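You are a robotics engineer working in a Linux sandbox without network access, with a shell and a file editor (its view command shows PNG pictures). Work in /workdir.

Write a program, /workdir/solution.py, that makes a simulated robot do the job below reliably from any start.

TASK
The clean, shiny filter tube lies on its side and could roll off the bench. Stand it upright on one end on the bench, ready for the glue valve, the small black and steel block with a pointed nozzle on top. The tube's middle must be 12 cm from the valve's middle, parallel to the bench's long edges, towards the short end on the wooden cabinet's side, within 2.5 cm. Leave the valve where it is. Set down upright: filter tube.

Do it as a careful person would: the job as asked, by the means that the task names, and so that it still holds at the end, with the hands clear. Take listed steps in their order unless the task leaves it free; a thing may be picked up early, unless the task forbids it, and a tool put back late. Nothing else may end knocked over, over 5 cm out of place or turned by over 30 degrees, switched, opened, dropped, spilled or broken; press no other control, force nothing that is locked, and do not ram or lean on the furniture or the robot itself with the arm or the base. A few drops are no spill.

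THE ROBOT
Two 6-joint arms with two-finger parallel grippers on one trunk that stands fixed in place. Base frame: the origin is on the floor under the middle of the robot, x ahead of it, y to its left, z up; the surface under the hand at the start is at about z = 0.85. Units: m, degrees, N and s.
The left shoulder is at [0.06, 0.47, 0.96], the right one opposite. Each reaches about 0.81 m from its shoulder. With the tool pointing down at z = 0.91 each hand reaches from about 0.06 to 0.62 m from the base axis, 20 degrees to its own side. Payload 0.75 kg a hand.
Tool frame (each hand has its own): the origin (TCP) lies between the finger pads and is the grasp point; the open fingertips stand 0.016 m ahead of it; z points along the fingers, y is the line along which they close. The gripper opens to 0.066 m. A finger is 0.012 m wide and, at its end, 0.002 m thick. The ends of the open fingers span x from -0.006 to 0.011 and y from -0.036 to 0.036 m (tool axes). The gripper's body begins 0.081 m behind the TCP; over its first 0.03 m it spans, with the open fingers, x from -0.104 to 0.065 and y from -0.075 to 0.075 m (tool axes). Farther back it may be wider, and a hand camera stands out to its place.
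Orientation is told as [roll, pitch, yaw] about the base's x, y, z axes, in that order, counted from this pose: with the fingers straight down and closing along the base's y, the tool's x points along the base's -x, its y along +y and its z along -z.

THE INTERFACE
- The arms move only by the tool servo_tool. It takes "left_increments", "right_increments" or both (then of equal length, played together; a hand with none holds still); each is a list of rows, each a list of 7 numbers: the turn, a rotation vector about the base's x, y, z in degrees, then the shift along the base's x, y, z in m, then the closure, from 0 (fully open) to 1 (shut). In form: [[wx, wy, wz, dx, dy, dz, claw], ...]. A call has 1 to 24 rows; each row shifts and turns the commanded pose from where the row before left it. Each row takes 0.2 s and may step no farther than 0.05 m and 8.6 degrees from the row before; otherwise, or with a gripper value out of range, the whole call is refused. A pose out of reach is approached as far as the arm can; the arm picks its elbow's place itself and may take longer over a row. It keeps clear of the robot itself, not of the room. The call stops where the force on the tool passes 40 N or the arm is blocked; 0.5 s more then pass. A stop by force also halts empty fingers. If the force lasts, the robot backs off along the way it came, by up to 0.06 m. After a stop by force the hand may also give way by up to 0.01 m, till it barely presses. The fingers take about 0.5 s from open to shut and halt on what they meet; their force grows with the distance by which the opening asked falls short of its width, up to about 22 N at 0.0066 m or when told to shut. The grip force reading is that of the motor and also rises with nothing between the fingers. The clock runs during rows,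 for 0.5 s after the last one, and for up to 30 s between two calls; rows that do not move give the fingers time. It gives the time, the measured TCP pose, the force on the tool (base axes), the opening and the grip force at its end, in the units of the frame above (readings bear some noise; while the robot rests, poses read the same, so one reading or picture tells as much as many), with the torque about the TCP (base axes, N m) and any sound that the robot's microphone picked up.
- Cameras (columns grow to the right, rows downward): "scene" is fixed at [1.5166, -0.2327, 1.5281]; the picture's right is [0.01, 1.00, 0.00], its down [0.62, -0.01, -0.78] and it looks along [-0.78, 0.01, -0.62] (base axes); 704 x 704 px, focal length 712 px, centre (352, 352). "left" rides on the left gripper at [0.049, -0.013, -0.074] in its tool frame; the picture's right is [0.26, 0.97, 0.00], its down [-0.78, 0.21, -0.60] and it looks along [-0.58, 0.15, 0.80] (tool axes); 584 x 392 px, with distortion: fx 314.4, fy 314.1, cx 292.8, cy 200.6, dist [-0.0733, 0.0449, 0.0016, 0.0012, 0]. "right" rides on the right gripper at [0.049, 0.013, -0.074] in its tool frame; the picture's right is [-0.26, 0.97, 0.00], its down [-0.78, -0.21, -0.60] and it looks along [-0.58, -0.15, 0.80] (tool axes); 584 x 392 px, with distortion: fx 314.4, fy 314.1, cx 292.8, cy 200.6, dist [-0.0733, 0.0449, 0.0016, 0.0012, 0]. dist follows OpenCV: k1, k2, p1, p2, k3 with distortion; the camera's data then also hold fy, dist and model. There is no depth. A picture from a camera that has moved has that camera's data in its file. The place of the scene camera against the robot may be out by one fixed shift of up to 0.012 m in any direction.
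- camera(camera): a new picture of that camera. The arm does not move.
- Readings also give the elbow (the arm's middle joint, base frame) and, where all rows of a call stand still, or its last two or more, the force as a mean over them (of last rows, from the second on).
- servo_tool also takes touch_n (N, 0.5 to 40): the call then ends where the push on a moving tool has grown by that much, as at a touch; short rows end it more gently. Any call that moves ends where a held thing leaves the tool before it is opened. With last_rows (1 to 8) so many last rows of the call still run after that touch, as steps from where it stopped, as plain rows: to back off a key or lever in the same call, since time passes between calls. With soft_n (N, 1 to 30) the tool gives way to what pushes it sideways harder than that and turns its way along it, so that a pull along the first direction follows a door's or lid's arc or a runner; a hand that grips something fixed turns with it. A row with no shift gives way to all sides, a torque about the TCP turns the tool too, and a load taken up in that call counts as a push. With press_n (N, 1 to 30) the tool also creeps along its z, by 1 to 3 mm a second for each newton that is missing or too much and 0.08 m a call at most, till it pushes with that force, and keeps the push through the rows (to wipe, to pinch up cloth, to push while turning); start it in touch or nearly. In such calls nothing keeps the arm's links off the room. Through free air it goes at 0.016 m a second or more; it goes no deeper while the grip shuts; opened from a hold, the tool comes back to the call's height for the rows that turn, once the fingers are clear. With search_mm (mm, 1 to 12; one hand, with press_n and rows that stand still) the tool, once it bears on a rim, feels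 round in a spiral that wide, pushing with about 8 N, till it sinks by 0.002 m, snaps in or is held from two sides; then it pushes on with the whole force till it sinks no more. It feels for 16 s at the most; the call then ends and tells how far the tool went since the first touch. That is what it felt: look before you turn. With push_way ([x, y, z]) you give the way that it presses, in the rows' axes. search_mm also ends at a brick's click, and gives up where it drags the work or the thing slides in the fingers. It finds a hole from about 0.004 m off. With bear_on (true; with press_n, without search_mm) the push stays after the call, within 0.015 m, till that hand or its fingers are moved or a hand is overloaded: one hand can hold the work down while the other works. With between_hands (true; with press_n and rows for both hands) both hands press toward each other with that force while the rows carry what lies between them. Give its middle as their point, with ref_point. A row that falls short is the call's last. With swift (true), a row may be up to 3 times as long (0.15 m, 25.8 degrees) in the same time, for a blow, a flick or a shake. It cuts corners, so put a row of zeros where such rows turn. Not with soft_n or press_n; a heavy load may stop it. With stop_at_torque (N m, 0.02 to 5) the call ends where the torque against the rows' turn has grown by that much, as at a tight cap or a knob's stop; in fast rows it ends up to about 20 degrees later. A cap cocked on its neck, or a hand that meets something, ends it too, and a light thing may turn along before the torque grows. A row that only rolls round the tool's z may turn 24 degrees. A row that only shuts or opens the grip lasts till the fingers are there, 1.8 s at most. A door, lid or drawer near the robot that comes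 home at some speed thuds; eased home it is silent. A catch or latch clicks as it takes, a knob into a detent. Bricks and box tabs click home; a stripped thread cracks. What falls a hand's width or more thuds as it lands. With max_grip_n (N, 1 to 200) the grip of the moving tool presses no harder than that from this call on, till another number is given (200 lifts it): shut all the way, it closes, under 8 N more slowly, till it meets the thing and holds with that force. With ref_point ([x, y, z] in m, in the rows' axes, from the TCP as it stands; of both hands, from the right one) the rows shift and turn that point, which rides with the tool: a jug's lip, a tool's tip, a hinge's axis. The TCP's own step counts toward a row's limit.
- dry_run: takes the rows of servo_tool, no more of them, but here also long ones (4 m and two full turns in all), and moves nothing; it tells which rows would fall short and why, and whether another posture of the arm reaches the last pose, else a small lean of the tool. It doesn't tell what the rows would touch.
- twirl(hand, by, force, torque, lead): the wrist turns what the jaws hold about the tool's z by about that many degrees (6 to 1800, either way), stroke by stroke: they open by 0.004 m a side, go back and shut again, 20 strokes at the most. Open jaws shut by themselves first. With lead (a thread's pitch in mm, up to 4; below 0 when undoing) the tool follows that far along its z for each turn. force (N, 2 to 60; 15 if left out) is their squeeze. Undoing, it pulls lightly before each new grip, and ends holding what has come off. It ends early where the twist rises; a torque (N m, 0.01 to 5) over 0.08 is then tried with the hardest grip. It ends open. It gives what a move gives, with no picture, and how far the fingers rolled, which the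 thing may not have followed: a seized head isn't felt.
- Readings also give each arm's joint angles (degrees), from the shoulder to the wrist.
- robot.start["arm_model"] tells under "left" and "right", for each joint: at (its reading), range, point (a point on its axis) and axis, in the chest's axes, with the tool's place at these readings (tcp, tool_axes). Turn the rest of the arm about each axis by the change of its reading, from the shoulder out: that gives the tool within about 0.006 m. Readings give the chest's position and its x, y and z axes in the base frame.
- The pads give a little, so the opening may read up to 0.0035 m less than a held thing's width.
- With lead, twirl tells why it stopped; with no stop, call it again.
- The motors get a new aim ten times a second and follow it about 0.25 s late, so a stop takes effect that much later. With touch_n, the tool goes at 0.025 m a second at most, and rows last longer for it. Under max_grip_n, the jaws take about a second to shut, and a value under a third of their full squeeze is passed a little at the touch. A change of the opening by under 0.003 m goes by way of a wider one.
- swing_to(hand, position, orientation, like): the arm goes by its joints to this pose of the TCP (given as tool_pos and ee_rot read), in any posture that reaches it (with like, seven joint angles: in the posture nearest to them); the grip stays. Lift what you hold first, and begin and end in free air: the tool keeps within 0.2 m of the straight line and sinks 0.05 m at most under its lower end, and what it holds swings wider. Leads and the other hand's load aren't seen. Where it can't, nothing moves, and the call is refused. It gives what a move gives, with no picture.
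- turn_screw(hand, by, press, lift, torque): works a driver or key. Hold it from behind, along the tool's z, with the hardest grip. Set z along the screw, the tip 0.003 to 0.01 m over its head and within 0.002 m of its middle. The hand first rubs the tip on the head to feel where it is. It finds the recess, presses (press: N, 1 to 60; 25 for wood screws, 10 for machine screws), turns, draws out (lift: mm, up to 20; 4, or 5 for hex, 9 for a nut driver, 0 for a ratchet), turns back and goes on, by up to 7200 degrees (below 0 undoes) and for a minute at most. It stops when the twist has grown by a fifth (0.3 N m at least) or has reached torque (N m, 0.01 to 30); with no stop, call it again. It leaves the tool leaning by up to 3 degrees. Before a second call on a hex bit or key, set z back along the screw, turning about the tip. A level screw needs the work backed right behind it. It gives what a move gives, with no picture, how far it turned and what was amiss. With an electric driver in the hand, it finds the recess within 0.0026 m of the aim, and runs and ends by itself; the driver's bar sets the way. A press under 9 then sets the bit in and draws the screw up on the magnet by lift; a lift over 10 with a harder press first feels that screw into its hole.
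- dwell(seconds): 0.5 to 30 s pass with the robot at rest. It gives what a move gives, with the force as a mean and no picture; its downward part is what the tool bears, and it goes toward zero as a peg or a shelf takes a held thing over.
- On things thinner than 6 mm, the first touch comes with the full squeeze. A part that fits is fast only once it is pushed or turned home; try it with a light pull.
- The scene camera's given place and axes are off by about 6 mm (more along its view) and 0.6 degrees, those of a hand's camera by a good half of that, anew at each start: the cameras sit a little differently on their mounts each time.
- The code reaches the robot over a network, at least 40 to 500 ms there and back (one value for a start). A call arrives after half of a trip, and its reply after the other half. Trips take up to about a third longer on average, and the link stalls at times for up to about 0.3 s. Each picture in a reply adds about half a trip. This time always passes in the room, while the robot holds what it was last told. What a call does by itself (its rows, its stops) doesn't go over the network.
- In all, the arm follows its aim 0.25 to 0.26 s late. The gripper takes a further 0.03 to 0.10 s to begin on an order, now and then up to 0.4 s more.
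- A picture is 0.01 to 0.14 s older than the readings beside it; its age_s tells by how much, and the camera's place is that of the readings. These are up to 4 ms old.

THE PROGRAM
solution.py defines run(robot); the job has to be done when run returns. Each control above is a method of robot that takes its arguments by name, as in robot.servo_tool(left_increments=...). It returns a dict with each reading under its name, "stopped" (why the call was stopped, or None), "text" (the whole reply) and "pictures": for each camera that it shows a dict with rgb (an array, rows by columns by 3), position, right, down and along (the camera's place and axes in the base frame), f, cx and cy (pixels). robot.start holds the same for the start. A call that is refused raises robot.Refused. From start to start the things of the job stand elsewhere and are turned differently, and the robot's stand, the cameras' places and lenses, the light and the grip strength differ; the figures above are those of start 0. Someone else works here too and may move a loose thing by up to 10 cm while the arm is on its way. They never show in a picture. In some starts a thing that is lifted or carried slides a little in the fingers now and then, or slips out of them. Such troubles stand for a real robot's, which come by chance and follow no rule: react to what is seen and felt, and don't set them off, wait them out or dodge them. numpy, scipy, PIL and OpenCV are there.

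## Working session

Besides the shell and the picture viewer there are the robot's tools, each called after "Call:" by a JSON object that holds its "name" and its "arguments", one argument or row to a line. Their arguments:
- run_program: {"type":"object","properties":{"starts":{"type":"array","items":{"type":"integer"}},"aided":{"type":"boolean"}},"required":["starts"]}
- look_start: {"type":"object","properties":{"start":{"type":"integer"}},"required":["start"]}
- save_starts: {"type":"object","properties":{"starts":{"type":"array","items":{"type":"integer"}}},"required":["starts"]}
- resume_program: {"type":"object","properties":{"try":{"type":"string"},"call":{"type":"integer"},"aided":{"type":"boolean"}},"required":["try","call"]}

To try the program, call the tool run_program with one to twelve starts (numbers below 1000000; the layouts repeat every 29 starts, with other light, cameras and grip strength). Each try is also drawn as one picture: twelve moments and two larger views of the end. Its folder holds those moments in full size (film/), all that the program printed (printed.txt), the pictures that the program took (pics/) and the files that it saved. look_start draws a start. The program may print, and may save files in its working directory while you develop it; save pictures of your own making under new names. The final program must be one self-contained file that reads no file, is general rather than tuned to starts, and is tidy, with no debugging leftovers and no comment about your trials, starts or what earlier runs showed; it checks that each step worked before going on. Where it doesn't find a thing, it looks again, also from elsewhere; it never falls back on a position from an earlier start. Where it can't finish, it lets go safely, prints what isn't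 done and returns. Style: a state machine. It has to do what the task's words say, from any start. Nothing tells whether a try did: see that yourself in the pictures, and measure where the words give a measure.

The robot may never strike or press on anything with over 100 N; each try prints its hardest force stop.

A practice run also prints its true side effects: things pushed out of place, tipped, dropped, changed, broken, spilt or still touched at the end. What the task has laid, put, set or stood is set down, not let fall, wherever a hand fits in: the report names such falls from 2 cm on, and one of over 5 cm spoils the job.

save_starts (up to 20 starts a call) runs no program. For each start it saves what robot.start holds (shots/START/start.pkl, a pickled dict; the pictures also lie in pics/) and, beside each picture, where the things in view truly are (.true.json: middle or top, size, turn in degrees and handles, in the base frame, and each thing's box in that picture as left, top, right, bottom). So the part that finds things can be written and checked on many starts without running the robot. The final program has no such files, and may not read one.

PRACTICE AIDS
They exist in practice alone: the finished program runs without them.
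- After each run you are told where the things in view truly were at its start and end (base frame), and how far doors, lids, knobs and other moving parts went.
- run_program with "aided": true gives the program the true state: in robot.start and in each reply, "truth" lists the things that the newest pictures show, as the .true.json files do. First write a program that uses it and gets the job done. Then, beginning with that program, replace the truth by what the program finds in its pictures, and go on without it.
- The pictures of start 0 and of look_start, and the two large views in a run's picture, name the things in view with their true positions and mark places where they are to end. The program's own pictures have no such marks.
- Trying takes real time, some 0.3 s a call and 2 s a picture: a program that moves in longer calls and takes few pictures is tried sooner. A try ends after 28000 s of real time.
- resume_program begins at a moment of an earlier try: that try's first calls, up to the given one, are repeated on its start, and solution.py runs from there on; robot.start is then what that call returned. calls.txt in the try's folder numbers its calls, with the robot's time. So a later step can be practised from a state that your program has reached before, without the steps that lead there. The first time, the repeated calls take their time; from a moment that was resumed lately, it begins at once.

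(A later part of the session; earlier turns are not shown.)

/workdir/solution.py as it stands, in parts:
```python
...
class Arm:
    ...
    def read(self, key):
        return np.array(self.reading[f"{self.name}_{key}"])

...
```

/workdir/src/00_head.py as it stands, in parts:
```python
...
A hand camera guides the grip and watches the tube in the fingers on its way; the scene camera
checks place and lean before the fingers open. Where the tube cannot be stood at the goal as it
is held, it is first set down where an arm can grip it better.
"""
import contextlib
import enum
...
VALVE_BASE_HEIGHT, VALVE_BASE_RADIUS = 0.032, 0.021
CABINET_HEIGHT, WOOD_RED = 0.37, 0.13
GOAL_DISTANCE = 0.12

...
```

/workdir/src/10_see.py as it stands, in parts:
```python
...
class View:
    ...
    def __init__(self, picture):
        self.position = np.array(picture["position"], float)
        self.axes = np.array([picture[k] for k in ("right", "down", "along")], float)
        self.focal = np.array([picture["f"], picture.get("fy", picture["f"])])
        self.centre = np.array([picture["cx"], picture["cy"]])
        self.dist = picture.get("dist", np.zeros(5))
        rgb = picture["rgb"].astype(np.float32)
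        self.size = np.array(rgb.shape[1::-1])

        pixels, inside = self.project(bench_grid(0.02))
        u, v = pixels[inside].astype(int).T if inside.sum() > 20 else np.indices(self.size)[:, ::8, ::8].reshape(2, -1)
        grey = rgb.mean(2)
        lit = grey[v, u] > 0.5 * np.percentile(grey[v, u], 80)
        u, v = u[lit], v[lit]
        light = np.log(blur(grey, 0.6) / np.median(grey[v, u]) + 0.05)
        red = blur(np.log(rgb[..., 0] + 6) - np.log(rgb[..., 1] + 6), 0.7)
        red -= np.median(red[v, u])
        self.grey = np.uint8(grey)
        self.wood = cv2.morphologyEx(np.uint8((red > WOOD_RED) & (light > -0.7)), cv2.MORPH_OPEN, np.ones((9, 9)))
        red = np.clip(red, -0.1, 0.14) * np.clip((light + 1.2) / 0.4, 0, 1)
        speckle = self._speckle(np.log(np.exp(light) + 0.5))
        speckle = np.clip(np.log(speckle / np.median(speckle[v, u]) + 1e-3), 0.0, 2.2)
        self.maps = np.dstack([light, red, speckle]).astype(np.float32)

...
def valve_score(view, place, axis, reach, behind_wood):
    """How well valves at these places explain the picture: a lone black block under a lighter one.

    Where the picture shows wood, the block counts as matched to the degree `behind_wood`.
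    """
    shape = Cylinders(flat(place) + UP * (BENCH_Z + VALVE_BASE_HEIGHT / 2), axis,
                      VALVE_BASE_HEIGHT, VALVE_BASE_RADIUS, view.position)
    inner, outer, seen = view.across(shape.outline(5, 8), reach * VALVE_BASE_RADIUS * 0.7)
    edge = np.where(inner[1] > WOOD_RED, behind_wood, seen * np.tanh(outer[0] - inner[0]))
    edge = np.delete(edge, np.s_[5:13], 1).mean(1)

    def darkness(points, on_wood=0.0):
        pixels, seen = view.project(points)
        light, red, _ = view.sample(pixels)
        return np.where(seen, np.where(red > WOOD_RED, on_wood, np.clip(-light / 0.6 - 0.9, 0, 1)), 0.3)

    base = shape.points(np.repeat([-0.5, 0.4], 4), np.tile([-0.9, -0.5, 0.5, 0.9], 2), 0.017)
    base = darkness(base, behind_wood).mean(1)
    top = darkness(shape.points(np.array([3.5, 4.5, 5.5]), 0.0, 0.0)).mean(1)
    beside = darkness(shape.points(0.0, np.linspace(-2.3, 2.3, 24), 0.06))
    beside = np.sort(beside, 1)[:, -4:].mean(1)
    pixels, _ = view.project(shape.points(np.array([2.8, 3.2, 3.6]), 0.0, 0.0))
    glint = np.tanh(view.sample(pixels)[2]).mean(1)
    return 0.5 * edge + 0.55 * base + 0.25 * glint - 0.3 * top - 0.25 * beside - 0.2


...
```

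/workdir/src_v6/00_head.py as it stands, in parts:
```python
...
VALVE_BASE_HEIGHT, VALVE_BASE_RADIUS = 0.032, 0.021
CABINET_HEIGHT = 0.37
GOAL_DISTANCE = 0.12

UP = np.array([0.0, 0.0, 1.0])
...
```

```bash
cd /workdir && python - <<'EOF'
p='src/00_head.py';s=open(p).read()
a='''checks place and lean before the fingers open. Where the tube cannot be stood at the goal as it
is held, it is first set down where an arm can grip it better.
'''
b='''checks place and lean before the fingers open. Where the tube cannot be stood at the goal as it
is held, it is first set down where an arm can grip it better. What is hidden from the scene
camera is searched for, and measured, with the hand cameras.
'''
assert a in s
s=s.replace(a,b)
s=s.replace("CABINET_HEIGHT, WOOD_RED = 0.37, 0.13\n","CABINET_HEIGHT = 0.37\nWOOD_REDNESS = 0.13\n")
open(p,'w').write(s)
p='src/10_see.py';s=open(p).read()
s=s.replace("WOOD_RED,","WOOD_REDNESS,").replace("WOOD_RED)","WOOD_REDNESS)")
open(p,'w').write(s)
EOF
./build.sh final; awk 'length>120{print FILENAME": "FNR": "length}' solution.py; python -m pyflakes solution.py 2>&1 | head; wc -l solution.py; md5sum solution.py; diff -r src_v6 src
```

```text
python3.13: No module named pyflakes
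1131 solution.py
772bf338547f4cb06216567a4179cb25  solution.py
diff -r src_v6/00_head.py src/00_head.py
6c6,7
< is held, it is first set down where an arm can grip it better.
---
> is held, it is first set down where an arm can grip it better. What is hidden from the scene
> camera is searched for, and measured, with the hand cameras.
23a25
> WOOD_REDNESS = 0.13
diff -r src_v6/10_see.py src/10_see.py
29c29
<         self.wood = cv2.morphologyEx(np.uint8((red > 0.13) & (light > -0.7)), cv2.MORPH_OPEN, np.ones((9, 9)))
---
>         self.wood = cv2.morphologyEx(np.uint8((red > WOOD_REDNESS) & (light > -0.7)), cv2.MORPH_OPEN, np.ones((9, 9)))
157,158c157,161
< def valve_score(view, place, axis, reach):
<     """How well valves at these places explain the picture: a lone black block under a lighter one."""
---
> def valve_score(view, place, axis, reach, behind_wood):
>     """How well valves at these places explain the picture: a lone black block under a lighter one.
> 
>     Where the picture shows wood, the block counts as matched to the degree `behind_wood`.
>     """
162c165
<     edge = np.where(seen, np.tanh(outer[0] - inner[0]), 0.0)
---
>     edge = np.where(inner[1] > WOOD_REDNESS, behind_wood, seen * np.tanh(outer[0] - inner[0]))
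165c168
<     def darkness(points):
---
>     def darkness(points, on_wood=0.0):
167c170,171
<         return np.where(seen, np.clip(-view.sample(pixels)[0] / 0.6 - 0.9, 0, 1), 0.3)
---
>         light, red, _ = view.sample(pixels)
>         return np.where(seen, np.where(red > WOOD_REDNESS, on_wood, np.clip(-light / 0.6 - 0.9, 0, 1)), 0.3)
169c173,174
<     base = darkness(shape.points(np.repeat([-0.5, 0.4], 4), np.tile([-0.9, -0.5, 0.5, 0.9], 2), 0.017)).mean(1)
---
>     base = shape.points(np.repeat([-0.5, 0.4], 4), np.tile([-0.9, -0.5, 0.5, 0.9], 2), 0.017)
>     base = darkness(base, behind_wood).mean(1)
243,252d247
< def find_valve(view):
<     """Search the work area for the valve. Gives its place on the bench and its score."""
<     places = bench_grid(0.007)
<     places = places[view.project(places)[1]]
<     if not len(places):
<         return None, 0.0
<     place, _, value = refine(functools.partial(valve_score, view), places, UP[None], (0.004, 0.004, 0), 0, rounds=9)
<     return centre_on_collar(view, place), value
< 
< 
256a252,265
> 
> 
> def find_valve(view, near=None):
>     """Search the work area for the valve, or search near a place for one that the cabinet partly hides.
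> 
>     Gives its place on the bench and its score.
>     """
>     places = bench_grid(0.007) if near is None else around(near, 0.08, 0.004)
>     places = places[view.project(places)[1]]
>     if not len(places):
>         return None, 0.0
>     score = functools.partial(valve_score, view, behind_wood=0.0 if near is None else 0.5)
>     place, _, value = refine(score, places, UP[None], (0.004, 0.004, 0), 0, rounds=9)
>     return centre_on_collar(view, place), value
diff -r src_v6/40_job.py src/40_job.py
5c5,6
< TUBE_SURE, TUBE_LIKELY, HOLD_LIKELY, VALVE_SURE = 0.5, 0.4, 0.33, 0.63
---
> TUBE_SURE, TUBE_LIKELY, HOLD_LIKELY = 0.5, 0.4, 0.33
> VALVE_SURE, VALVE_LIKELY, VALVE_PARTLY = 0.7, 0.63, 0.55
9a11,12
> SWEEP_PLACES = ((0.31, 0.23, 0.2, 0), (0.34, 0.14, 0.32, 20), (0.28, 0.0, 0.26, 20))  # x, aside, height, inward yaw
> SWEEP_PITCHES = (22, 34, 14)
11,12c14,15
< State = enum.Enum("State", "SURVEY SEARCH PLAN APPROACH ALIGN GRIP CARRY SET_DOWN INSPECT RELEASE "
<                            "RECOVER GIVE_UP END")
---
> State = enum.Enum("State", "SURVEY SEARCH PLAN APPROACH ALIGN GRIP CARRY SET_DOWN INSPECT RELEASE MEASURE "
>                            "RECOVER FINISH GIVE_UP END")
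19,26c22,30
< def valve_in(views):
<     """The valve that one of the views shows clearly, as placed by the first view that agrees; or None."""
<     sightings = [find_valve(view) for view in views]
<     best, score = max(sightings, key=lambda sighting: sighting[1])
<     if score < VALVE_SURE:
<         return None
<     place = next(place for place, _ in sightings if place is not None and norm(place - best) < 0.06)
<     return Post(place, VALVE_RADIUS, VALVE_HEIGHT)
---
> def span_in(view, expected):
>     """The level span from the valve to the standing tube in a hand's view, and its weight: 0 if one is not seen."""
>     place, score = find_valve(view)
>     if score < VALVE_LIKELY:
>         return expected, 0.0
>     tube, score = fit_near_hand(view, resting(place + expected, UP), 0.08)
>     ray = tube.middle - view.position
>     middle = view.position + ray * (rest_height(UP) - view.position[2]) / ray[2]
>     return flat(middle - place), max(score - TUBE_LIKELY, 0.0) ** 2
40a45
>         self.scene_has_valve = False
66,67c71,72
<         if score > VALVE_SURE and (self.valve is None or norm(place - self.valve.place) < 0.15):
<             self.valve = Post(place, VALVE_RADIUS, VALVE_HEIGHT)
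---
>         if score > VALVE_SURE + (0 if self.valve is None else norm(place - self.valve.place)):
>             self.valve, self.scene_has_valve = Post(place, VALVE_RADIUS, VALVE_HEIGHT), True
73a79,86
>     def look_for_valve(self, scene, views):
>         """Find the valve roughly in any view, then exactly in the scene camera if that shows at least its top."""
>         rough, score = max(map(find_valve, [scene] + views), key=lambda sighting: sighting[1])
>         if score > VALVE_LIKELY:
>             place, score = find_valve(scene, near=rough)
>             self.scene_has_valve = score > VALVE_PARTLY
>             self.valve = Post(place if self.scene_has_valve else rough, VALVE_RADIUS, VALVE_HEIGHT)
> 
87a101,103
>     def is_placed(self, tube):
>         return tube is not None and is_standing(tube) and self.miss(tube) < DONE_TOLERANCE
> 
104a121,133
>     def sweep(self):
>         """Views of the bench from high up by both hands, pitched differently after each mishap."""
>         pitch, views = SWEEP_PITCHES[self.mishaps % len(SWEEP_PITCHES)], []
>         for arm in self.arms:
>             side = np.sign(arm.linkage.shoulder[1])
>             for x, aside, height, yaw in SWEEP_PLACES:
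>                 lookout = Pose(np.array([x, side * aside, BENCH_Z + height]),
>                                turn("z", -side * yaw) @ turn("y", -pitch) @ TOOL_DOWN)
>                 arm.travel(arm.linkage.within_reach(lookout), self.posts())
>                 views.append(arm.look())
>             self.park([arm])
>         return views
> 
153c182
<         if score < TUBE_SURE or self.valve is None or self.cabinet is None:
---
>         if self.valve is None or self.cabinet is None:
155,157c184,188
<         self.tube = tube
<         if not is_standing(tube) or self.miss(tube) > DONE_TOLERANCE:
<             return State.PLAN
---
>         is_seen = score > TUBE_SURE
>         if is_seen:
>             self.tube = tube
>         if not self.is_placed(self.tube):
>             return State.PLAN if is_seen else State.SEARCH
161,162c192
<         print(f"Done: the filter tube stands {self.miss(tube) * 1000:.0f} mm from its place beside the valve.")
<         return State.END
---
>         return State.FINISH if is_seen and self.scene_has_valve else State.MEASURE
169,175c199
<         views = [self.look_at_scene()]
<         for arm in self.arms:
<             for aside in (0.5, 0.15):
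<                 place = [0.31 + 0.03 * (self.mishaps % 3), aside * arm.linkage.shoulder[1], BENCH_Z + 0.2]
<                 arm.travel(Pose(np.array(place), turn("y", -22) @ TOOL_DOWN), self.posts())
<                 views.append(arm.look())
<             self.park([arm])
---
>         views, scene = self.sweep(), self.look_at_scene()
177,179c201,203
<             self.valve = valve_in(views)
<         sightings = [find_tube(view, self.valve) for view in views]
<         sightings[1:] = sorted(sightings[1:], key=lambda sighting: -sighting[1])
---
>             self.look_for_valve(scene, views)
>         by_hands = sorted((find_tube(view, self.valve) for view in views), key=lambda sighting: -sighting[1])
>         sightings = [find_tube(scene, self.valve)] + by_hands
301a326,339
>     def measure(self):
>         """The scene camera does not show both things, so the hands' cameras measure from the valve to the tube."""
>         expected = flat(self.tube.middle - self.valve.place)
>         spans, weights = zip(*(span_in(view, expected) for view in self.sweep()))
>         if not any(weights):
>             self.tube = None
>             raise Mishap("the tube is not seen standing beside the valve")
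>         place = self.valve.place + expected - np.average(spans, 0, weights)
>         if self.scene_has_valve:
>             self.calibrate(place, self.valve.place)
>         else:
>             self.valve = self.valve._replace(place=place)
>         return State.FINISH if self.is_placed(self.tube) else State.PLAN
> 
308a347,351
> 
>     def finish(self):
>         """Say what was measured."""
>         print(f"Done: the filter tube stands {self.miss(self.tube) * 1000:.0f} mm from its place beside the valve.")
>         return State.END
```

Call:
{"name": "run_program", "arguments": {
  "starts": [1038,3084,3207,3104]
}}

```text
start 1038: the program ran to its end; ended at 304 s after 269 calls; force stops 0; side effects: none; picture: runs/044_start1038/film.png
truly, at the start (base frame, m): filter screen middle [0.443, 0.17, 0.864], turned -90.0 degrees; bench middle top [0.8, -0.08, 0.85], turned -90.0 degrees; glue valve nozzle middle [0.576, -0.053, 0.935], turned -90.0 degrees; glue valve middle [0.576, -0.052, 0.886], turned -90.0 degrees
truly, at the end (base frame, m): filter screen middle [0.582, 0.06, 0.907], turned -129.0 degrees; bench middle top [0.8, -0.08, 0.85], turned -90.0 degrees; parts scale tare button middle [0.524, -0.55, 0.869], slid to -0.0 (shut 0.0, open 0.002)
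truly, parts that move: parts scale tare button slides from 0 (shut) to 2 (open) mm: -0 at the start, -0 to -0 on the way, -0 at the end; discs drawer slides from 0 (shut) to 190 (open) mm: 0 at the start, 0 to 0 on the way, 0 at the end; seals drawer slides from 0 (shut) to 190 (open) mm: 0 at the start, 0 to 0 on the way, 0 at the end; needle case lid turns from 0 (shut) to 170 (open) degrees: -0 at the start, -0 to -0 on the way, -0 at the end; needles drawer slides from 0 (shut) to 190 (open) mm: 0 at the start, 0 to 0 on the way, 0 at the end; needle case lid turns from 0 (shut) to 170 (open) degrees: -0 at the start, -0 to -0 on the way, -0 at the end; needle case lid turns from 0 (shut) to 170 (open) degrees: -0 at the start, -0 to -0 on the way, -0 at the end; nozzle case lid turns from 0 (shut) to 170 (open) degrees: -0 at the start, -0 to -0 on the way, -0 at the end
Done: the filter tube stands 6 mm from its place beside the valve.

start 3084: the program ran to its end; ended at 157 s after 134 calls; force stops 0; side effects: none; picture: runs/044_start3084/film.png
truly, at the start (base frame, m): filter screen middle [0.493, 0.12, 0.864], turned -90.0 degrees; bench middle top [0.85, -0.13, 0.85], turned -90.0 degrees; glue valve nozzle middle [0.579, -0.288, 0.935], turned -90.0 degrees; glue valve middle [0.579, -0.287, 0.886], turned -90.0 degrees
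truly, at the end (base frame, m): filter screen middle [0.586, -0.16, 0.907], turned 158.0 degrees; bench middle top [0.85, -0.13, 0.85], turned -90.0 degrees; glue valve nozzle middle [0.579, -0.288, 0.935], turned -90.0 degrees; glue valve middle [0.579, -0.287, 0.886], turned -90.0 degrees
truly, parts that move: needle case lid turns from 0 (shut) to 170 (open) degrees: -0 at the start, -0 to -0 on the way, -0 at the end; needle case lid turns from 0 (shut) to 170 (open) degrees: -0 at the start, -0 to -0 on the way, -0 at the end; needle case lid turns from 0 (shut) to 170 (open) degrees: -0 at the start, -0 to -0 on the way, -0 at the end; nozzle case lid turns from 0 (shut) to 170 (open) degrees: -0 at the start, -0 to -0 on the way, -0 at the end; nozzle case lid turns from 0 (shut) to 170 (open) degrees: -0 at the start, -0 to -0 on the way, -0 at the end; nozzle case lid turns from 0 (shut) to 170 (open) degrees: -0 at the start, -0 to -0 on the way, -0 at the end; parts scale tare button slides from 0 (shut) to 2 (open) mm: -0 at the start, -0 to -0 on the way, -0 at the end
Setback: the right arm was stopped: stopped in row 8 (right hand): the held thing left the tool; the commanded pose is now the measured one.
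Done: the filter tube stands 8 mm from its place beside the valve.

start 3207: the program ran to its end; ended at 101 s after 75 calls; force stops 0; side effects: none; picture: runs/044_start3207/film.png
truly, at the start (base frame, m): filter screen middle [0.493, 0.17, 0.864], turned -90.0 degrees; bench middle top [0.85, -0.08, 0.85], turned -90.0 degrees; glue valve nozzle middle [0.606, -0.159, 0.935], turned -90.0 degrees; glue valve middle [0.606, -0.158, 0.886], turned -90.0 degrees
truly, at the end (base frame, m): filter screen middle [0.604, -0.042, 0.907], turned 50.0 degrees; bench middle top [0.85, -0.08, 0.85], turned -90.0 degrees; parts scale tare button middle [0.574, -0.55, 0.869], slid to -0.0 (shut 0.0, open 0.002)
truly, parts that move: parts scale tare button slides from 0 (shut) to 2 (open) mm: -0 at the start, -0 to -0 on the way, -0 at the end; discs drawer slides from 0 (shut) to 190 (open) mm: 0 at the start, 0 to 0 on the way, 0 at the end; seals drawer slides from 0 (shut) to 190 (open) mm: 0 at the start, 0 to 0 on the way, 0 at the end; needle case lid turns from 0 (shut) to 170 (open) degrees: -0 at the start, -0 to -0 on the way, -0 at the end; needles drawer slides from 0 (shut) to 190 (open) mm: 0 at the start, 0 to 0 on the way, 0 at the end; needle case lid turns from 0 (shut) to 170 (open) degrees: -0 at the start, -0 to -0 on the way, -0 at the end; needle case lid turns from 0 (shut) to 170 (open) degrees: -0 at the start, -0 to -0 on the way, -0 at the end; needle case lid turns from 0 (shut) to 170 (open) degrees: -0 at the start, -0 to -0 on the way, -0 at the end
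Done: the filter tube stands 0 mm from its place beside the valve.

start 3104: the program ran to its end; ended at 74 s after 72 calls; force stops 0; side effects: none; picture: runs/044_start3104/film.png
truly, at the start (base frame, m): filter screen middle [0.443, 0.12, 0.864], turned -90.0 degrees; bench middle top [0.8, -0.13, 0.85], turned -90.0 degrees; glue valve nozzle middle [0.492, -0.053, 0.935], turned -90.0 degrees; glue valve middle [0.492, -0.052, 0.886], turned -90.0 degrees; needles drawer middle [0.815, 0.239, 1.078], slid to 0.0 (shut 0.0, open 0.19); seals drawer middle [0.815, 0.239, 0.987], slid to 0.0 (shut 0.0, open 0.19)
truly, at the end (base frame, m): filter screen middle [0.493, 0.064, 0.907], turned -112.0 degrees; bench middle top [0.8, -0.13, 0.85], turned -90.0 degrees; parts scale tare button middle [0.524, -0.6, 0.869], slid to -0.0 (shut 0.0, open 0.002); glue valve nozzle middle [0.492, -0.053, 0.935], turned -90.0 degrees
truly, parts that move: needles drawer slides from 0 (shut) to 190 (open) mm: 0 at the start, 0 to 0 on the way, 0 at the end; seals drawer slides from 0 (shut) to 190 (open) mm: 0 at the start, 0 to 0 on the way, 0 at the end; parts scale tare button slides from 0 (shut) to 2 (open) mm: -0 at the start, -0 to -0 on the way, -0 at the end; discs drawer slides from 0 (shut) to 190 (open) mm: 0 at the start, 0 to 0 on the way, 0 at the end; needle case lid turns from 0 (shut) to 170 (open) degrees: -0 at the start, -0 to -0 on the way, -0 at the end; needle case lid turns from 0 (shut) to 170 (open) degrees: -0 at the start, -0 to -0 on the way, -0 at the end; needle case lid turns from 0 (shut) to 170 (open) degrees: -0 at the start, -0 to -0 on the way, -0 at the end; returns drawer slides from 0 (shut) to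 190 (open) mm: 0 at the start, 0 to 0 on the way, 0 at the end
Setback: the tube slid in the fingers.
Setback: the left arm was stopped: stopped in row 1 (left hand): the held thing left the tool; the commanded pose is now the measured one.
Done: the filter tube stands 3 mm from its place beside the valve.
```

Call:
{"name": "run_program", "arguments": {
  "starts": [4000,4001,4002,4003,4004,4005,4006,4007,4008,4009]
}}

```text
start 4000: the program ran to its end; ended at 84 s after 77 calls; force stops 0; side effects: none; picture: runs/045_start4000/film.png
truly, at the start (base frame, m): filter screen middle [0.493, 0.07, 0.864], turned -90.0 degrees; bench middle top [0.85, -0.18, 0.85], turned -90.0 degrees; glue valve nozzle middle [0.523, -0.201, 0.935], turned -90.0 degrees; glue valve middle [0.523, -0.2, 0.886], turned -90.0 degrees
truly, at the end (base frame, m): filter screen middle [0.529, -0.087, 0.907], turned 30.0 degrees; bench middle top [0.85, -0.18, 0.85], turned -90.0 degrees; glue valve nozzle middle [0.523, -0.201, 0.935], turned -90.0 degrees; glue valve middle [0.523, -0.2, 0.886], turned -90.0 degrees
truly, parts that move: discs drawer slides from 0 (shut) to 190 (open) mm: 0 at the start, 0 to 0 on the way, 0 at the end; seals drawer slides from 0 (shut) to 190 (open) mm: 0 at the start, 0 to 0 on the way, 0 at the end; needle case lid turns from 0 (shut) to 170 (open) degrees: -0 at the start, -0 to -0 on the way, -0 at the end; needle case lid turns from 0 (shut) to 170 (open) degrees: -0 at the start, -0 to -0 on the way, -0 at the end; needle case lid turns from 0 (shut) to 170 (open) degrees: -0 at the start, -0 to -0 on the way, -0 at the end; needle case lid turns from 0 (shut) to 170 (open) degrees: -0 at the start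, -0 to -0 on the way, -0 at the end; nozzle case lid turns from 0 (shut) to 170 (open) degrees: -0 at the start, -0 to -0 on the way, -0 at the end
Done: the filter tube stands 3 mm from its place beside the valve.

start 4001: the program ran to its end; ended at 140 s after 118 calls; force stops 0; side effects: none; picture: runs/045_start4001/film.png
truly, at the start (base frame, m): filter screen middle [0.443, 0.12, 0.864], turned -90.0 degrees; bench middle top [0.8, -0.13, 0.85], turned -90.0 degrees; glue valve nozzle middle [0.614, -0.194, 0.935], turned -90.0 degrees; glue valve middle [0.614, -0.193, 0.886], turned -90.0 degrees
truly, at the end (base frame, m): filter screen middle [0.616, -0.073, 0.907], turned 124.0 degrees; bench middle top [0.8, -0.13, 0.85], turned -90.0 degrees; parts scale tare button middle [0.524, -0.6, 0.869], slid to -0.0 (shut 0.0, open 0.002)
truly, parts that move: parts scale tare button slides from 0 (shut) to 2 (open) mm: -0 at the start, -0 to -0 on the way, -0 at the end; discs drawer slides from 0 (shut) to 190 (open) mm: 0 at the start, 0 to 0 on the way, 0 at the end; seals drawer slides from 0 (shut) to 190 (open) mm: 0 at the start, 0 to 0 on the way, 0 at the end; needle case lid turns from 0 (shut) to 170 (open) degrees: -0 at the start, -0 to -0 on the way, -0 at the end; needle case lid turns from 0 (shut) to 170 (open) degrees: -0 at the start, -0 to -0 on the way, -0 at the end; needle case lid turns from 0 (shut) to 170 (open) degrees: -0 at the start, -0 to -0 on the way, -0 at the end; needle case lid turns from 0 (shut) to 170 (open) degrees: -0 at the start, -0 to -0 on the way, -0 at the end; nozzle case lid turns from 0 (shut) to 170 (open) degrees: -0 at the start, -0 to -0 on the way, -0 at the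 end
Done: the filter tube stands 5 mm from its place beside the valve.

start 4002: the program ran to its end; ended at 75 s after 73 calls; force stops 0; side effects: none; picture: runs/045_start4002/film.png
truly, at the start (base frame, m): filter screen middle [0.443, 0.07, 0.864], turned -90.0 degrees; bench middle top [0.8, -0.18, 0.85], turned -90.0 degrees; glue valve nozzle middle [0.552, -0.132, 0.935], turned -90.0 degrees; glue valve middle [0.552, -0.131, 0.886], turned -90.0 degrees; seals drawer middle [0.815, 0.189, 0.987], slid to 0.0 (shut 0.0, open 0.19)
truly, at the end (base frame, m): filter screen middle [0.555, -0.012, 0.907], turned 26.0 degrees; bench middle top [0.8, -0.18, 0.85], turned -90.0 degrees; glue valve nozzle middle [0.552, -0.132, 0.935], turned -90.0 degrees; glue valve middle [0.552, -0.131, 0.886], turned -90.0 degrees
truly, parts that move: seals drawer slides from 0 (shut) to 190 (open) mm: 0 at the start, 0 to 0 on the way, 0 at the end; discs drawer slides from 0 (shut) to 190 (open) mm: 0 at the start, 0 to 0 on the way, 0 at the end; needle case lid turns from 0 (shut) to 170 (open) degrees: -0 at the start, -0 to -0 on the way, -0 at the end; needle case lid turns from 0 (shut) to 170 (open) degrees: -0 at the start, -0 to -0 on the way, -0 at the end; needle case lid turns from 0 (shut) to 170 (open) degrees: -0 at the start, -0 to -0 on the way, -0 at the end; nozzle case lid turns from 0 (shut) to 170 (open) degrees: -0 at the start, -0 to -0 on the way, -0 at the end
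Done: the filter tube stands 7 mm from its place beside the valve.

start 4003: the program ran to its end; ended at 71 s after 70 calls; force stops 0; side effects: none; picture: runs/045_start4003/film.png
truly, at the start (base frame, m): filter screen middle [0.443, 0.12, 0.864], turned -90.0 degrees; bench middle top [0.8, -0.13, 0.85], turned -90.0 degrees; glue valve nozzle middle [0.492, -0.053, 0.935], turned -90.0 degrees; glue valve middle [0.492, -0.052, 0.886], turned -90.0 degrees; ink pad middle [0.6, 0.645, 0.858], turned -90.0 degrees; seals drawer middle [0.815, 0.239, 0.987], slid to 0.0 (shut 0.0, open 0.19); coils drawer middle [0.813, 0.439, 0.987], slid to 0.0 (shut 0.0, open 0.19); discs drawer middle [0.815, 0.239, 0.896], slid to 0.0 (shut 0.0, open 0.19); screens drawer middle [0.813, 0.439, 0.896], slid to 0.0 (shut 0.0, open 0.19)
truly, at the end (base frame, m): filter screen middle [0.491, 0.063, 0.907], turned 27.0 degrees; bench middle top [0.8, -0.13, 0.85], turned -90.0 degrees; parts scale tare button middle [0.524, -0.6, 0.869], slid to -0.0 (shut 0.0, open 0.002); glue valve nozzle middle [0.492, -0.053, 0.935], turned -90.0 degrees
truly, parts that move: seals drawer slides from 0 (shut) to 190 (open) mm: 0 at the start, 0 to 0 on the way, 0 at the end; coils drawer slides from 0 (shut) to 190 (open) mm: 0 at the start, 0 to 0 on the way, 0 at the end; discs drawer slides from 0 (shut) to 190 (open) mm: 0 at the start, 0 to 0 on the way, 0 at the end; screens drawer slides from 0 (shut) to 190 (open) mm: 0 at the start, 0 to 0 on the way, 0 at the end; parts scale tare button slides from 0 (shut) to 2 (open) mm: -0 at the start, -0 to -0 on the way, -0 at the end; needle case lid turns from 0 (shut) to 170 (open) degrees: -0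 at the start, -0 to -0 on the way, -0 at the end; needles drawer slides from 0 (shut) to 190 (open) mm: 0 at the start, 0 to 0 on the way, 0 at the end; needle case lid turns from 0 (shut) to 170 (open) degrees: -0 at the start, -0 to -0 on the way, -0 at the end
Done: the filter tube stands 6 mm from its place beside the valve.

start 4004: the program ran to its end; ended at 70 s after 71 calls; force stops 0; side effects: none; picture: runs/045_start4004/film.png
truly, at the start (base frame, m): filter screen middle [0.443, 0.12, 0.864], turned -90.0 degrees; bench middle top [0.8, -0.13, 0.85], turned -90.0 degrees; glue valve nozzle middle [0.557, -0.108, 0.935], turned -90.0 degrees; glue valve middle [0.557, -0.107, 0.886], turned -90.0 degrees
truly, at the end (base frame, m): filter screen middle [0.558, -0.004, 0.907], turned 29.0 degrees; bench middle top [0.8, -0.13, 0.85], turned -90.0 degrees; parts scale tare button middle [0.524, -0.6, 0.869], slid to -0.0 (shut 0.0, open 0.002); glue valve nozzle middle [0.557, -0.108, 0.935], turned -90.0 degrees
truly, parts that move: parts scale tare button slides from 0 (shut) to 2 (open) mm: -0 at the start, -0 to -0 on the way, -0 at the end; discs drawer slides from 0 (shut) to 190 (open) mm: 0 at the start, 0 to 0 on the way, 0 at the end; seals drawer slides from 0 (shut) to 190 (open) mm: 0 at the start, 0 to 0 on the way, 0 at the end; needle case lid turns from 0 (shut) to 170 (open) degrees: -0 at the start, -0 to -0 on the way, -0 at the end; needles drawer slides from 0 (shut) to 190 (open) mm: 0 at the start, 0 to 0 on the way, 0 at the end; needle case lid turns from 0 (shut) to 170 (open) degrees: -0 at the start, -0 to -0 on the way, -0 at the end; needle case lid turns from 0 (shut) to 170 (open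) degrees: -0 at the start, -0 to -0 on the way, -0 at the end; nozzle case lid turns from 0 (shut) to 170 (open) degrees: -0 at the start, -0 to -0 on the way, -0 at the end
Done: the filter tube stands 12 mm from its place beside the valve.

start 4005: the program ran to its end; ended at 88 s after 82 calls; force stops 0; side effects: none; picture: runs/045_start4005/film.png
truly, at the start (base frame, m): filter screen middle [0.493, 0.12, 0.864], turned -90.0 degrees; bench middle top [0.85, -0.13, 0.85], turned -90.0 degrees; glue valve nozzle middle [0.598, -0.086, 0.935], turned -90.0 degrees; glue valve middle [0.598, -0.085, 0.886], turned -90.0 degrees
truly, at the end (base frame, m): filter screen middle [0.601, 0.027, 0.907], turned 96.0 degrees; bench middle top [0.85, -0.13, 0.85], turned -90.0 degrees
truly, parts that move: discs drawer slides from 0 (shut) to 190 (open) mm: 0 at the start, 0 to 0 on the way, 0 at the end; seals drawer slides from 0 (shut) to 190 (open) mm: 0 at the start, 0 to 0 on the way, 0 at the end; needle case lid turns from 0 (shut) to 170 (open) degrees: -0 at the start, -0 to -0 on the way, -0 at the end; needles drawer slides from 0 (shut) to 190 (open) mm: 0 at the start, 0 to 0 on the way, 0 at the end; needle case lid turns from 0 (shut) to 170 (open) degrees: -0 at the start, -0 to -0 on the way, -0 at the end; needle case lid turns from 0 (shut) to 170 (open) degrees: -0 at the start, -0 to -0 on the way, -0 at the end; nozzle case lid turns from 0 (shut) to 170 (open) degrees: -0 at the start, -0 to -0 on the way, -0 at the end; returns drawer slides from 0 (shut) to 190 (open) mm: 0 at the start, 0 to 0 on the way, 0 at the end
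Done: the filter tube stands 6 mm from its place beside the valve.

start 4006: the program ran to its end; ended at 186 s after 167 calls; force stops 0; side effects: none; picture: runs/045_start4006/film.png
truly, at the start (base frame, m): filter screen middle [0.493, 0.07, 0.864], turned -90.0 degrees; bench middle top [0.85, -0.18, 0.85], turned -90.0 degrees; glue valve nozzle middle [0.603, -0.212, 0.935], turned -90.0 degrees; glue valve middle [0.603, -0.211, 0.886], turned -90.0 degrees
truly, at the end (base frame, m): filter screen middle [0.616, -0.095, 0.907], turned -74.0 degrees; bench middle top [0.85, -0.18, 0.85], turned -90.0 degrees; glue valve nozzle middle [0.603, -0.212, 0.935], turned -90.0 degrees
truly, parts that move: discs drawer slides from 0 (shut) to 190 (open) mm: 0 at the start, 0 to 0 on the way, 0 at the end; seals drawer slides from 0 (shut) to 190 (open) mm: 0 at the start, 0 to 0 on the way, 0 at the end; needles drawer slides from 0 (shut) to 190 (open) mm: 0 at the start, 0 to 0 on the way, 0 at the end; needle case lid turns from 0 (shut) to 170 (open) degrees: -0 at the start, -0 to -0 on the way, -0 at the end; needle case lid turns from 0 (shut) to 170 (open) degrees: -0 at the start, -0 to -0 on the way, -0 at the end; needle case lid turns from 0 (shut) to 170 (open) degrees: -0 at the start, -0 to -0 on the way, -0 at the end; needle case lid turns from 0 (shut) to 170 (open) degrees: -0 at the start, -0 to -0 on the way, -0 at the end; nozzle case lid turns from 0 (shut) to 170 (open) degrees: -0 at the start, -0 to -0 on the way, -0 at the end
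Setback: the right arm was stopped: stopped in row 8 (right hand): the held thing left the tool; the commanded pose is now the measured one.
Done: the filter tube stands 12 mm from its place beside the valve.

start 4007: the program ran to its end; ended at 81 s after 76 calls; force stops 0; side effects: none; picture: runs/045_start4007/film.png
truly, at the start (base frame, m): filter screen middle [0.443, 0.12, 0.864], turned -90.0 degrees; bench middle top [0.8, -0.13, 0.85], turned -90.0 degrees; glue valve nozzle middle [0.561, -0.094, 0.935], turned -90.0 degrees; glue valve middle [0.561, -0.093, 0.886], turned -90.0 degrees
truly, at the end (base frame, m): filter screen middle [0.564, 0.02, 0.907], turned 30.0 degrees; bench middle top [0.8, -0.13, 0.85], turned -90.0 degrees; parts scale tare button middle [0.524, -0.6, 0.869], slid to -0.0 (shut 0.0, open 0.002); glue valve nozzle middle [0.561, -0.094, 0.935], turned -90.0 degrees
truly, parts that move: parts scale tare button slides from 0 (shut) to 2 (open) mm: -0 at the start, -0 to -0 on the way, -0 at the end; discs drawer slides from 0 (shut) to 190 (open) mm: 0 at the start, 0 to 0 on the way, 0 at the end; seals drawer slides from 0 (shut) to 190 (open) mm: 0 at the start, 0 to 0 on the way, 0 at the end; needle case lid turns from 0 (shut) to 170 (open) degrees: -0 at the start, -0 to -0 on the way, -0 at the end; needles drawer slides from 0 (shut) to 190 (open) mm: 0 at the start, 0 to 0 on the way, 0 at the end; needle case lid turns from 0 (shut) to 170 (open) degrees: -0 at the start, -0 to -0 on the way, -0 at the end; needle case lid turns from 0 (shut) to 170 (open) degrees: -0 at the start, -0 to -0 on the way, -0 at the end; nozzle case lid turns from 0 (shut) to 170 (open) degrees: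 -0 at the start, -0 to -0 on the way, -0 at the end
Done: the filter tube stands 5 mm from its place beside the valve.

start 4008: the program ran to its end; ended at 88 s after 74 calls; force stops 0; side effects: none; picture: runs/045_start4008/film.png
truly, at the start (base frame, m): filter screen middle [0.493, 0.12, 0.864], turned -90.0 degrees; bench middle top [0.85, -0.13, 0.85], turned -90.0 degrees; glue valve nozzle middle [0.545, -0.118, 0.935], turned -90.0 degrees; glue valve middle [0.545, -0.117, 0.886], turned -90.0 degrees
truly, at the end (base frame, m): filter screen middle [0.55, -0.003, 0.907], turned 28.0 degrees; bench middle top [0.85, -0.13, 0.85], turned -90.0 degrees; glue valve nozzle middle [0.545, -0.118, 0.935], turned -90.0 degrees; glue valve middle [0.545, -0.117, 0.886], turned -90.0 degrees
truly, parts that move: discs drawer slides from 0 (shut) to 190 (open) mm: 0 at the start, 0 to 0 on the way, 0 at the end; seals drawer slides from 0 (shut) to 190 (open) mm: 0 at the start, 0 to 0 on the way, 0 at the end; needle case lid turns from 0 (shut) to 170 (open) degrees: -0 at the start, -0 to -0 on the way, -0 at the end; needles drawer slides from 0 (shut) to 190 (open) mm: 0 at the start, 0 to 0 on the way, 0 at the end; needle case lid turns from 0 (shut) to 170 (open) degrees: -0 at the start, -0 to -0 on the way, -0 at the end; needle case lid turns from 0 (shut) to 170 (open) degrees: -0 at the start, -0 to -0 on the way, -0 at the end; nozzle case lid turns from 0 (shut) to 170 (open) degrees: -0 at the start, -0 to -0 on the way, -0 at the end; needle case lid turns from 0 (shut) to 170 (open) degrees: -0 at the start, -0 to -0 on the way, -0 at the end
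Done: the filter tube stands 7 mm from its place beside the valve.

start 4009: the program ran to its end; ended at 113 s after 81 calls; force stops 0; side effects: none; picture: runs/045_start4009/film.png
truly, at the start (base frame, m): filter screen middle [0.493, 0.12, 0.864], turned -90.0 degrees; bench middle top [0.85, -0.13, 0.85], turned -90.0 degrees; glue valve nozzle middle [0.621, -0.052, 0.935], turned -90.0 degrees; glue valve middle [0.621, -0.051, 0.886], turned -90.0 degrees
truly, at the end (base frame, m): filter screen middle [0.623, 0.063, 0.907], turned 46.0 degrees; bench middle top [0.85, -0.13, 0.85], turned -90.0 degrees
truly, parts that move: discs drawer slides from 0 (shut) to 190 (open) mm: 0 at the start, 0 to 0 on the way, 0 at the end; seals drawer slides from 0 (shut) to 190 (open) mm: 0 at the start, 0 to 0 on the way, 0 at the end; needle case lid turns from 0 (shut) to 170 (open) degrees: -0 at the start, -0 to -0 on the way, -0 at the end; needles drawer slides from 0 (shut) to 190 (open) mm: 0 at the start, 0 to 0 on the way, 0 at the end; needle case lid turns from 0 (shut) to 170 (open) degrees: -0 at the start, -0 to -0 on the way, -0 at the end; needle case lid turns from 0 (shut) to 170 (open) degrees: -0 at the start, -0 to -0 on the way, -0 at the end; nozzle case lid turns from 0 (shut) to 170 (open) degrees: -0 at the start, -0 to -0 on the way, -0 at the end
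Done: the filter tube stands 4 mm from its place beside the valve.
```

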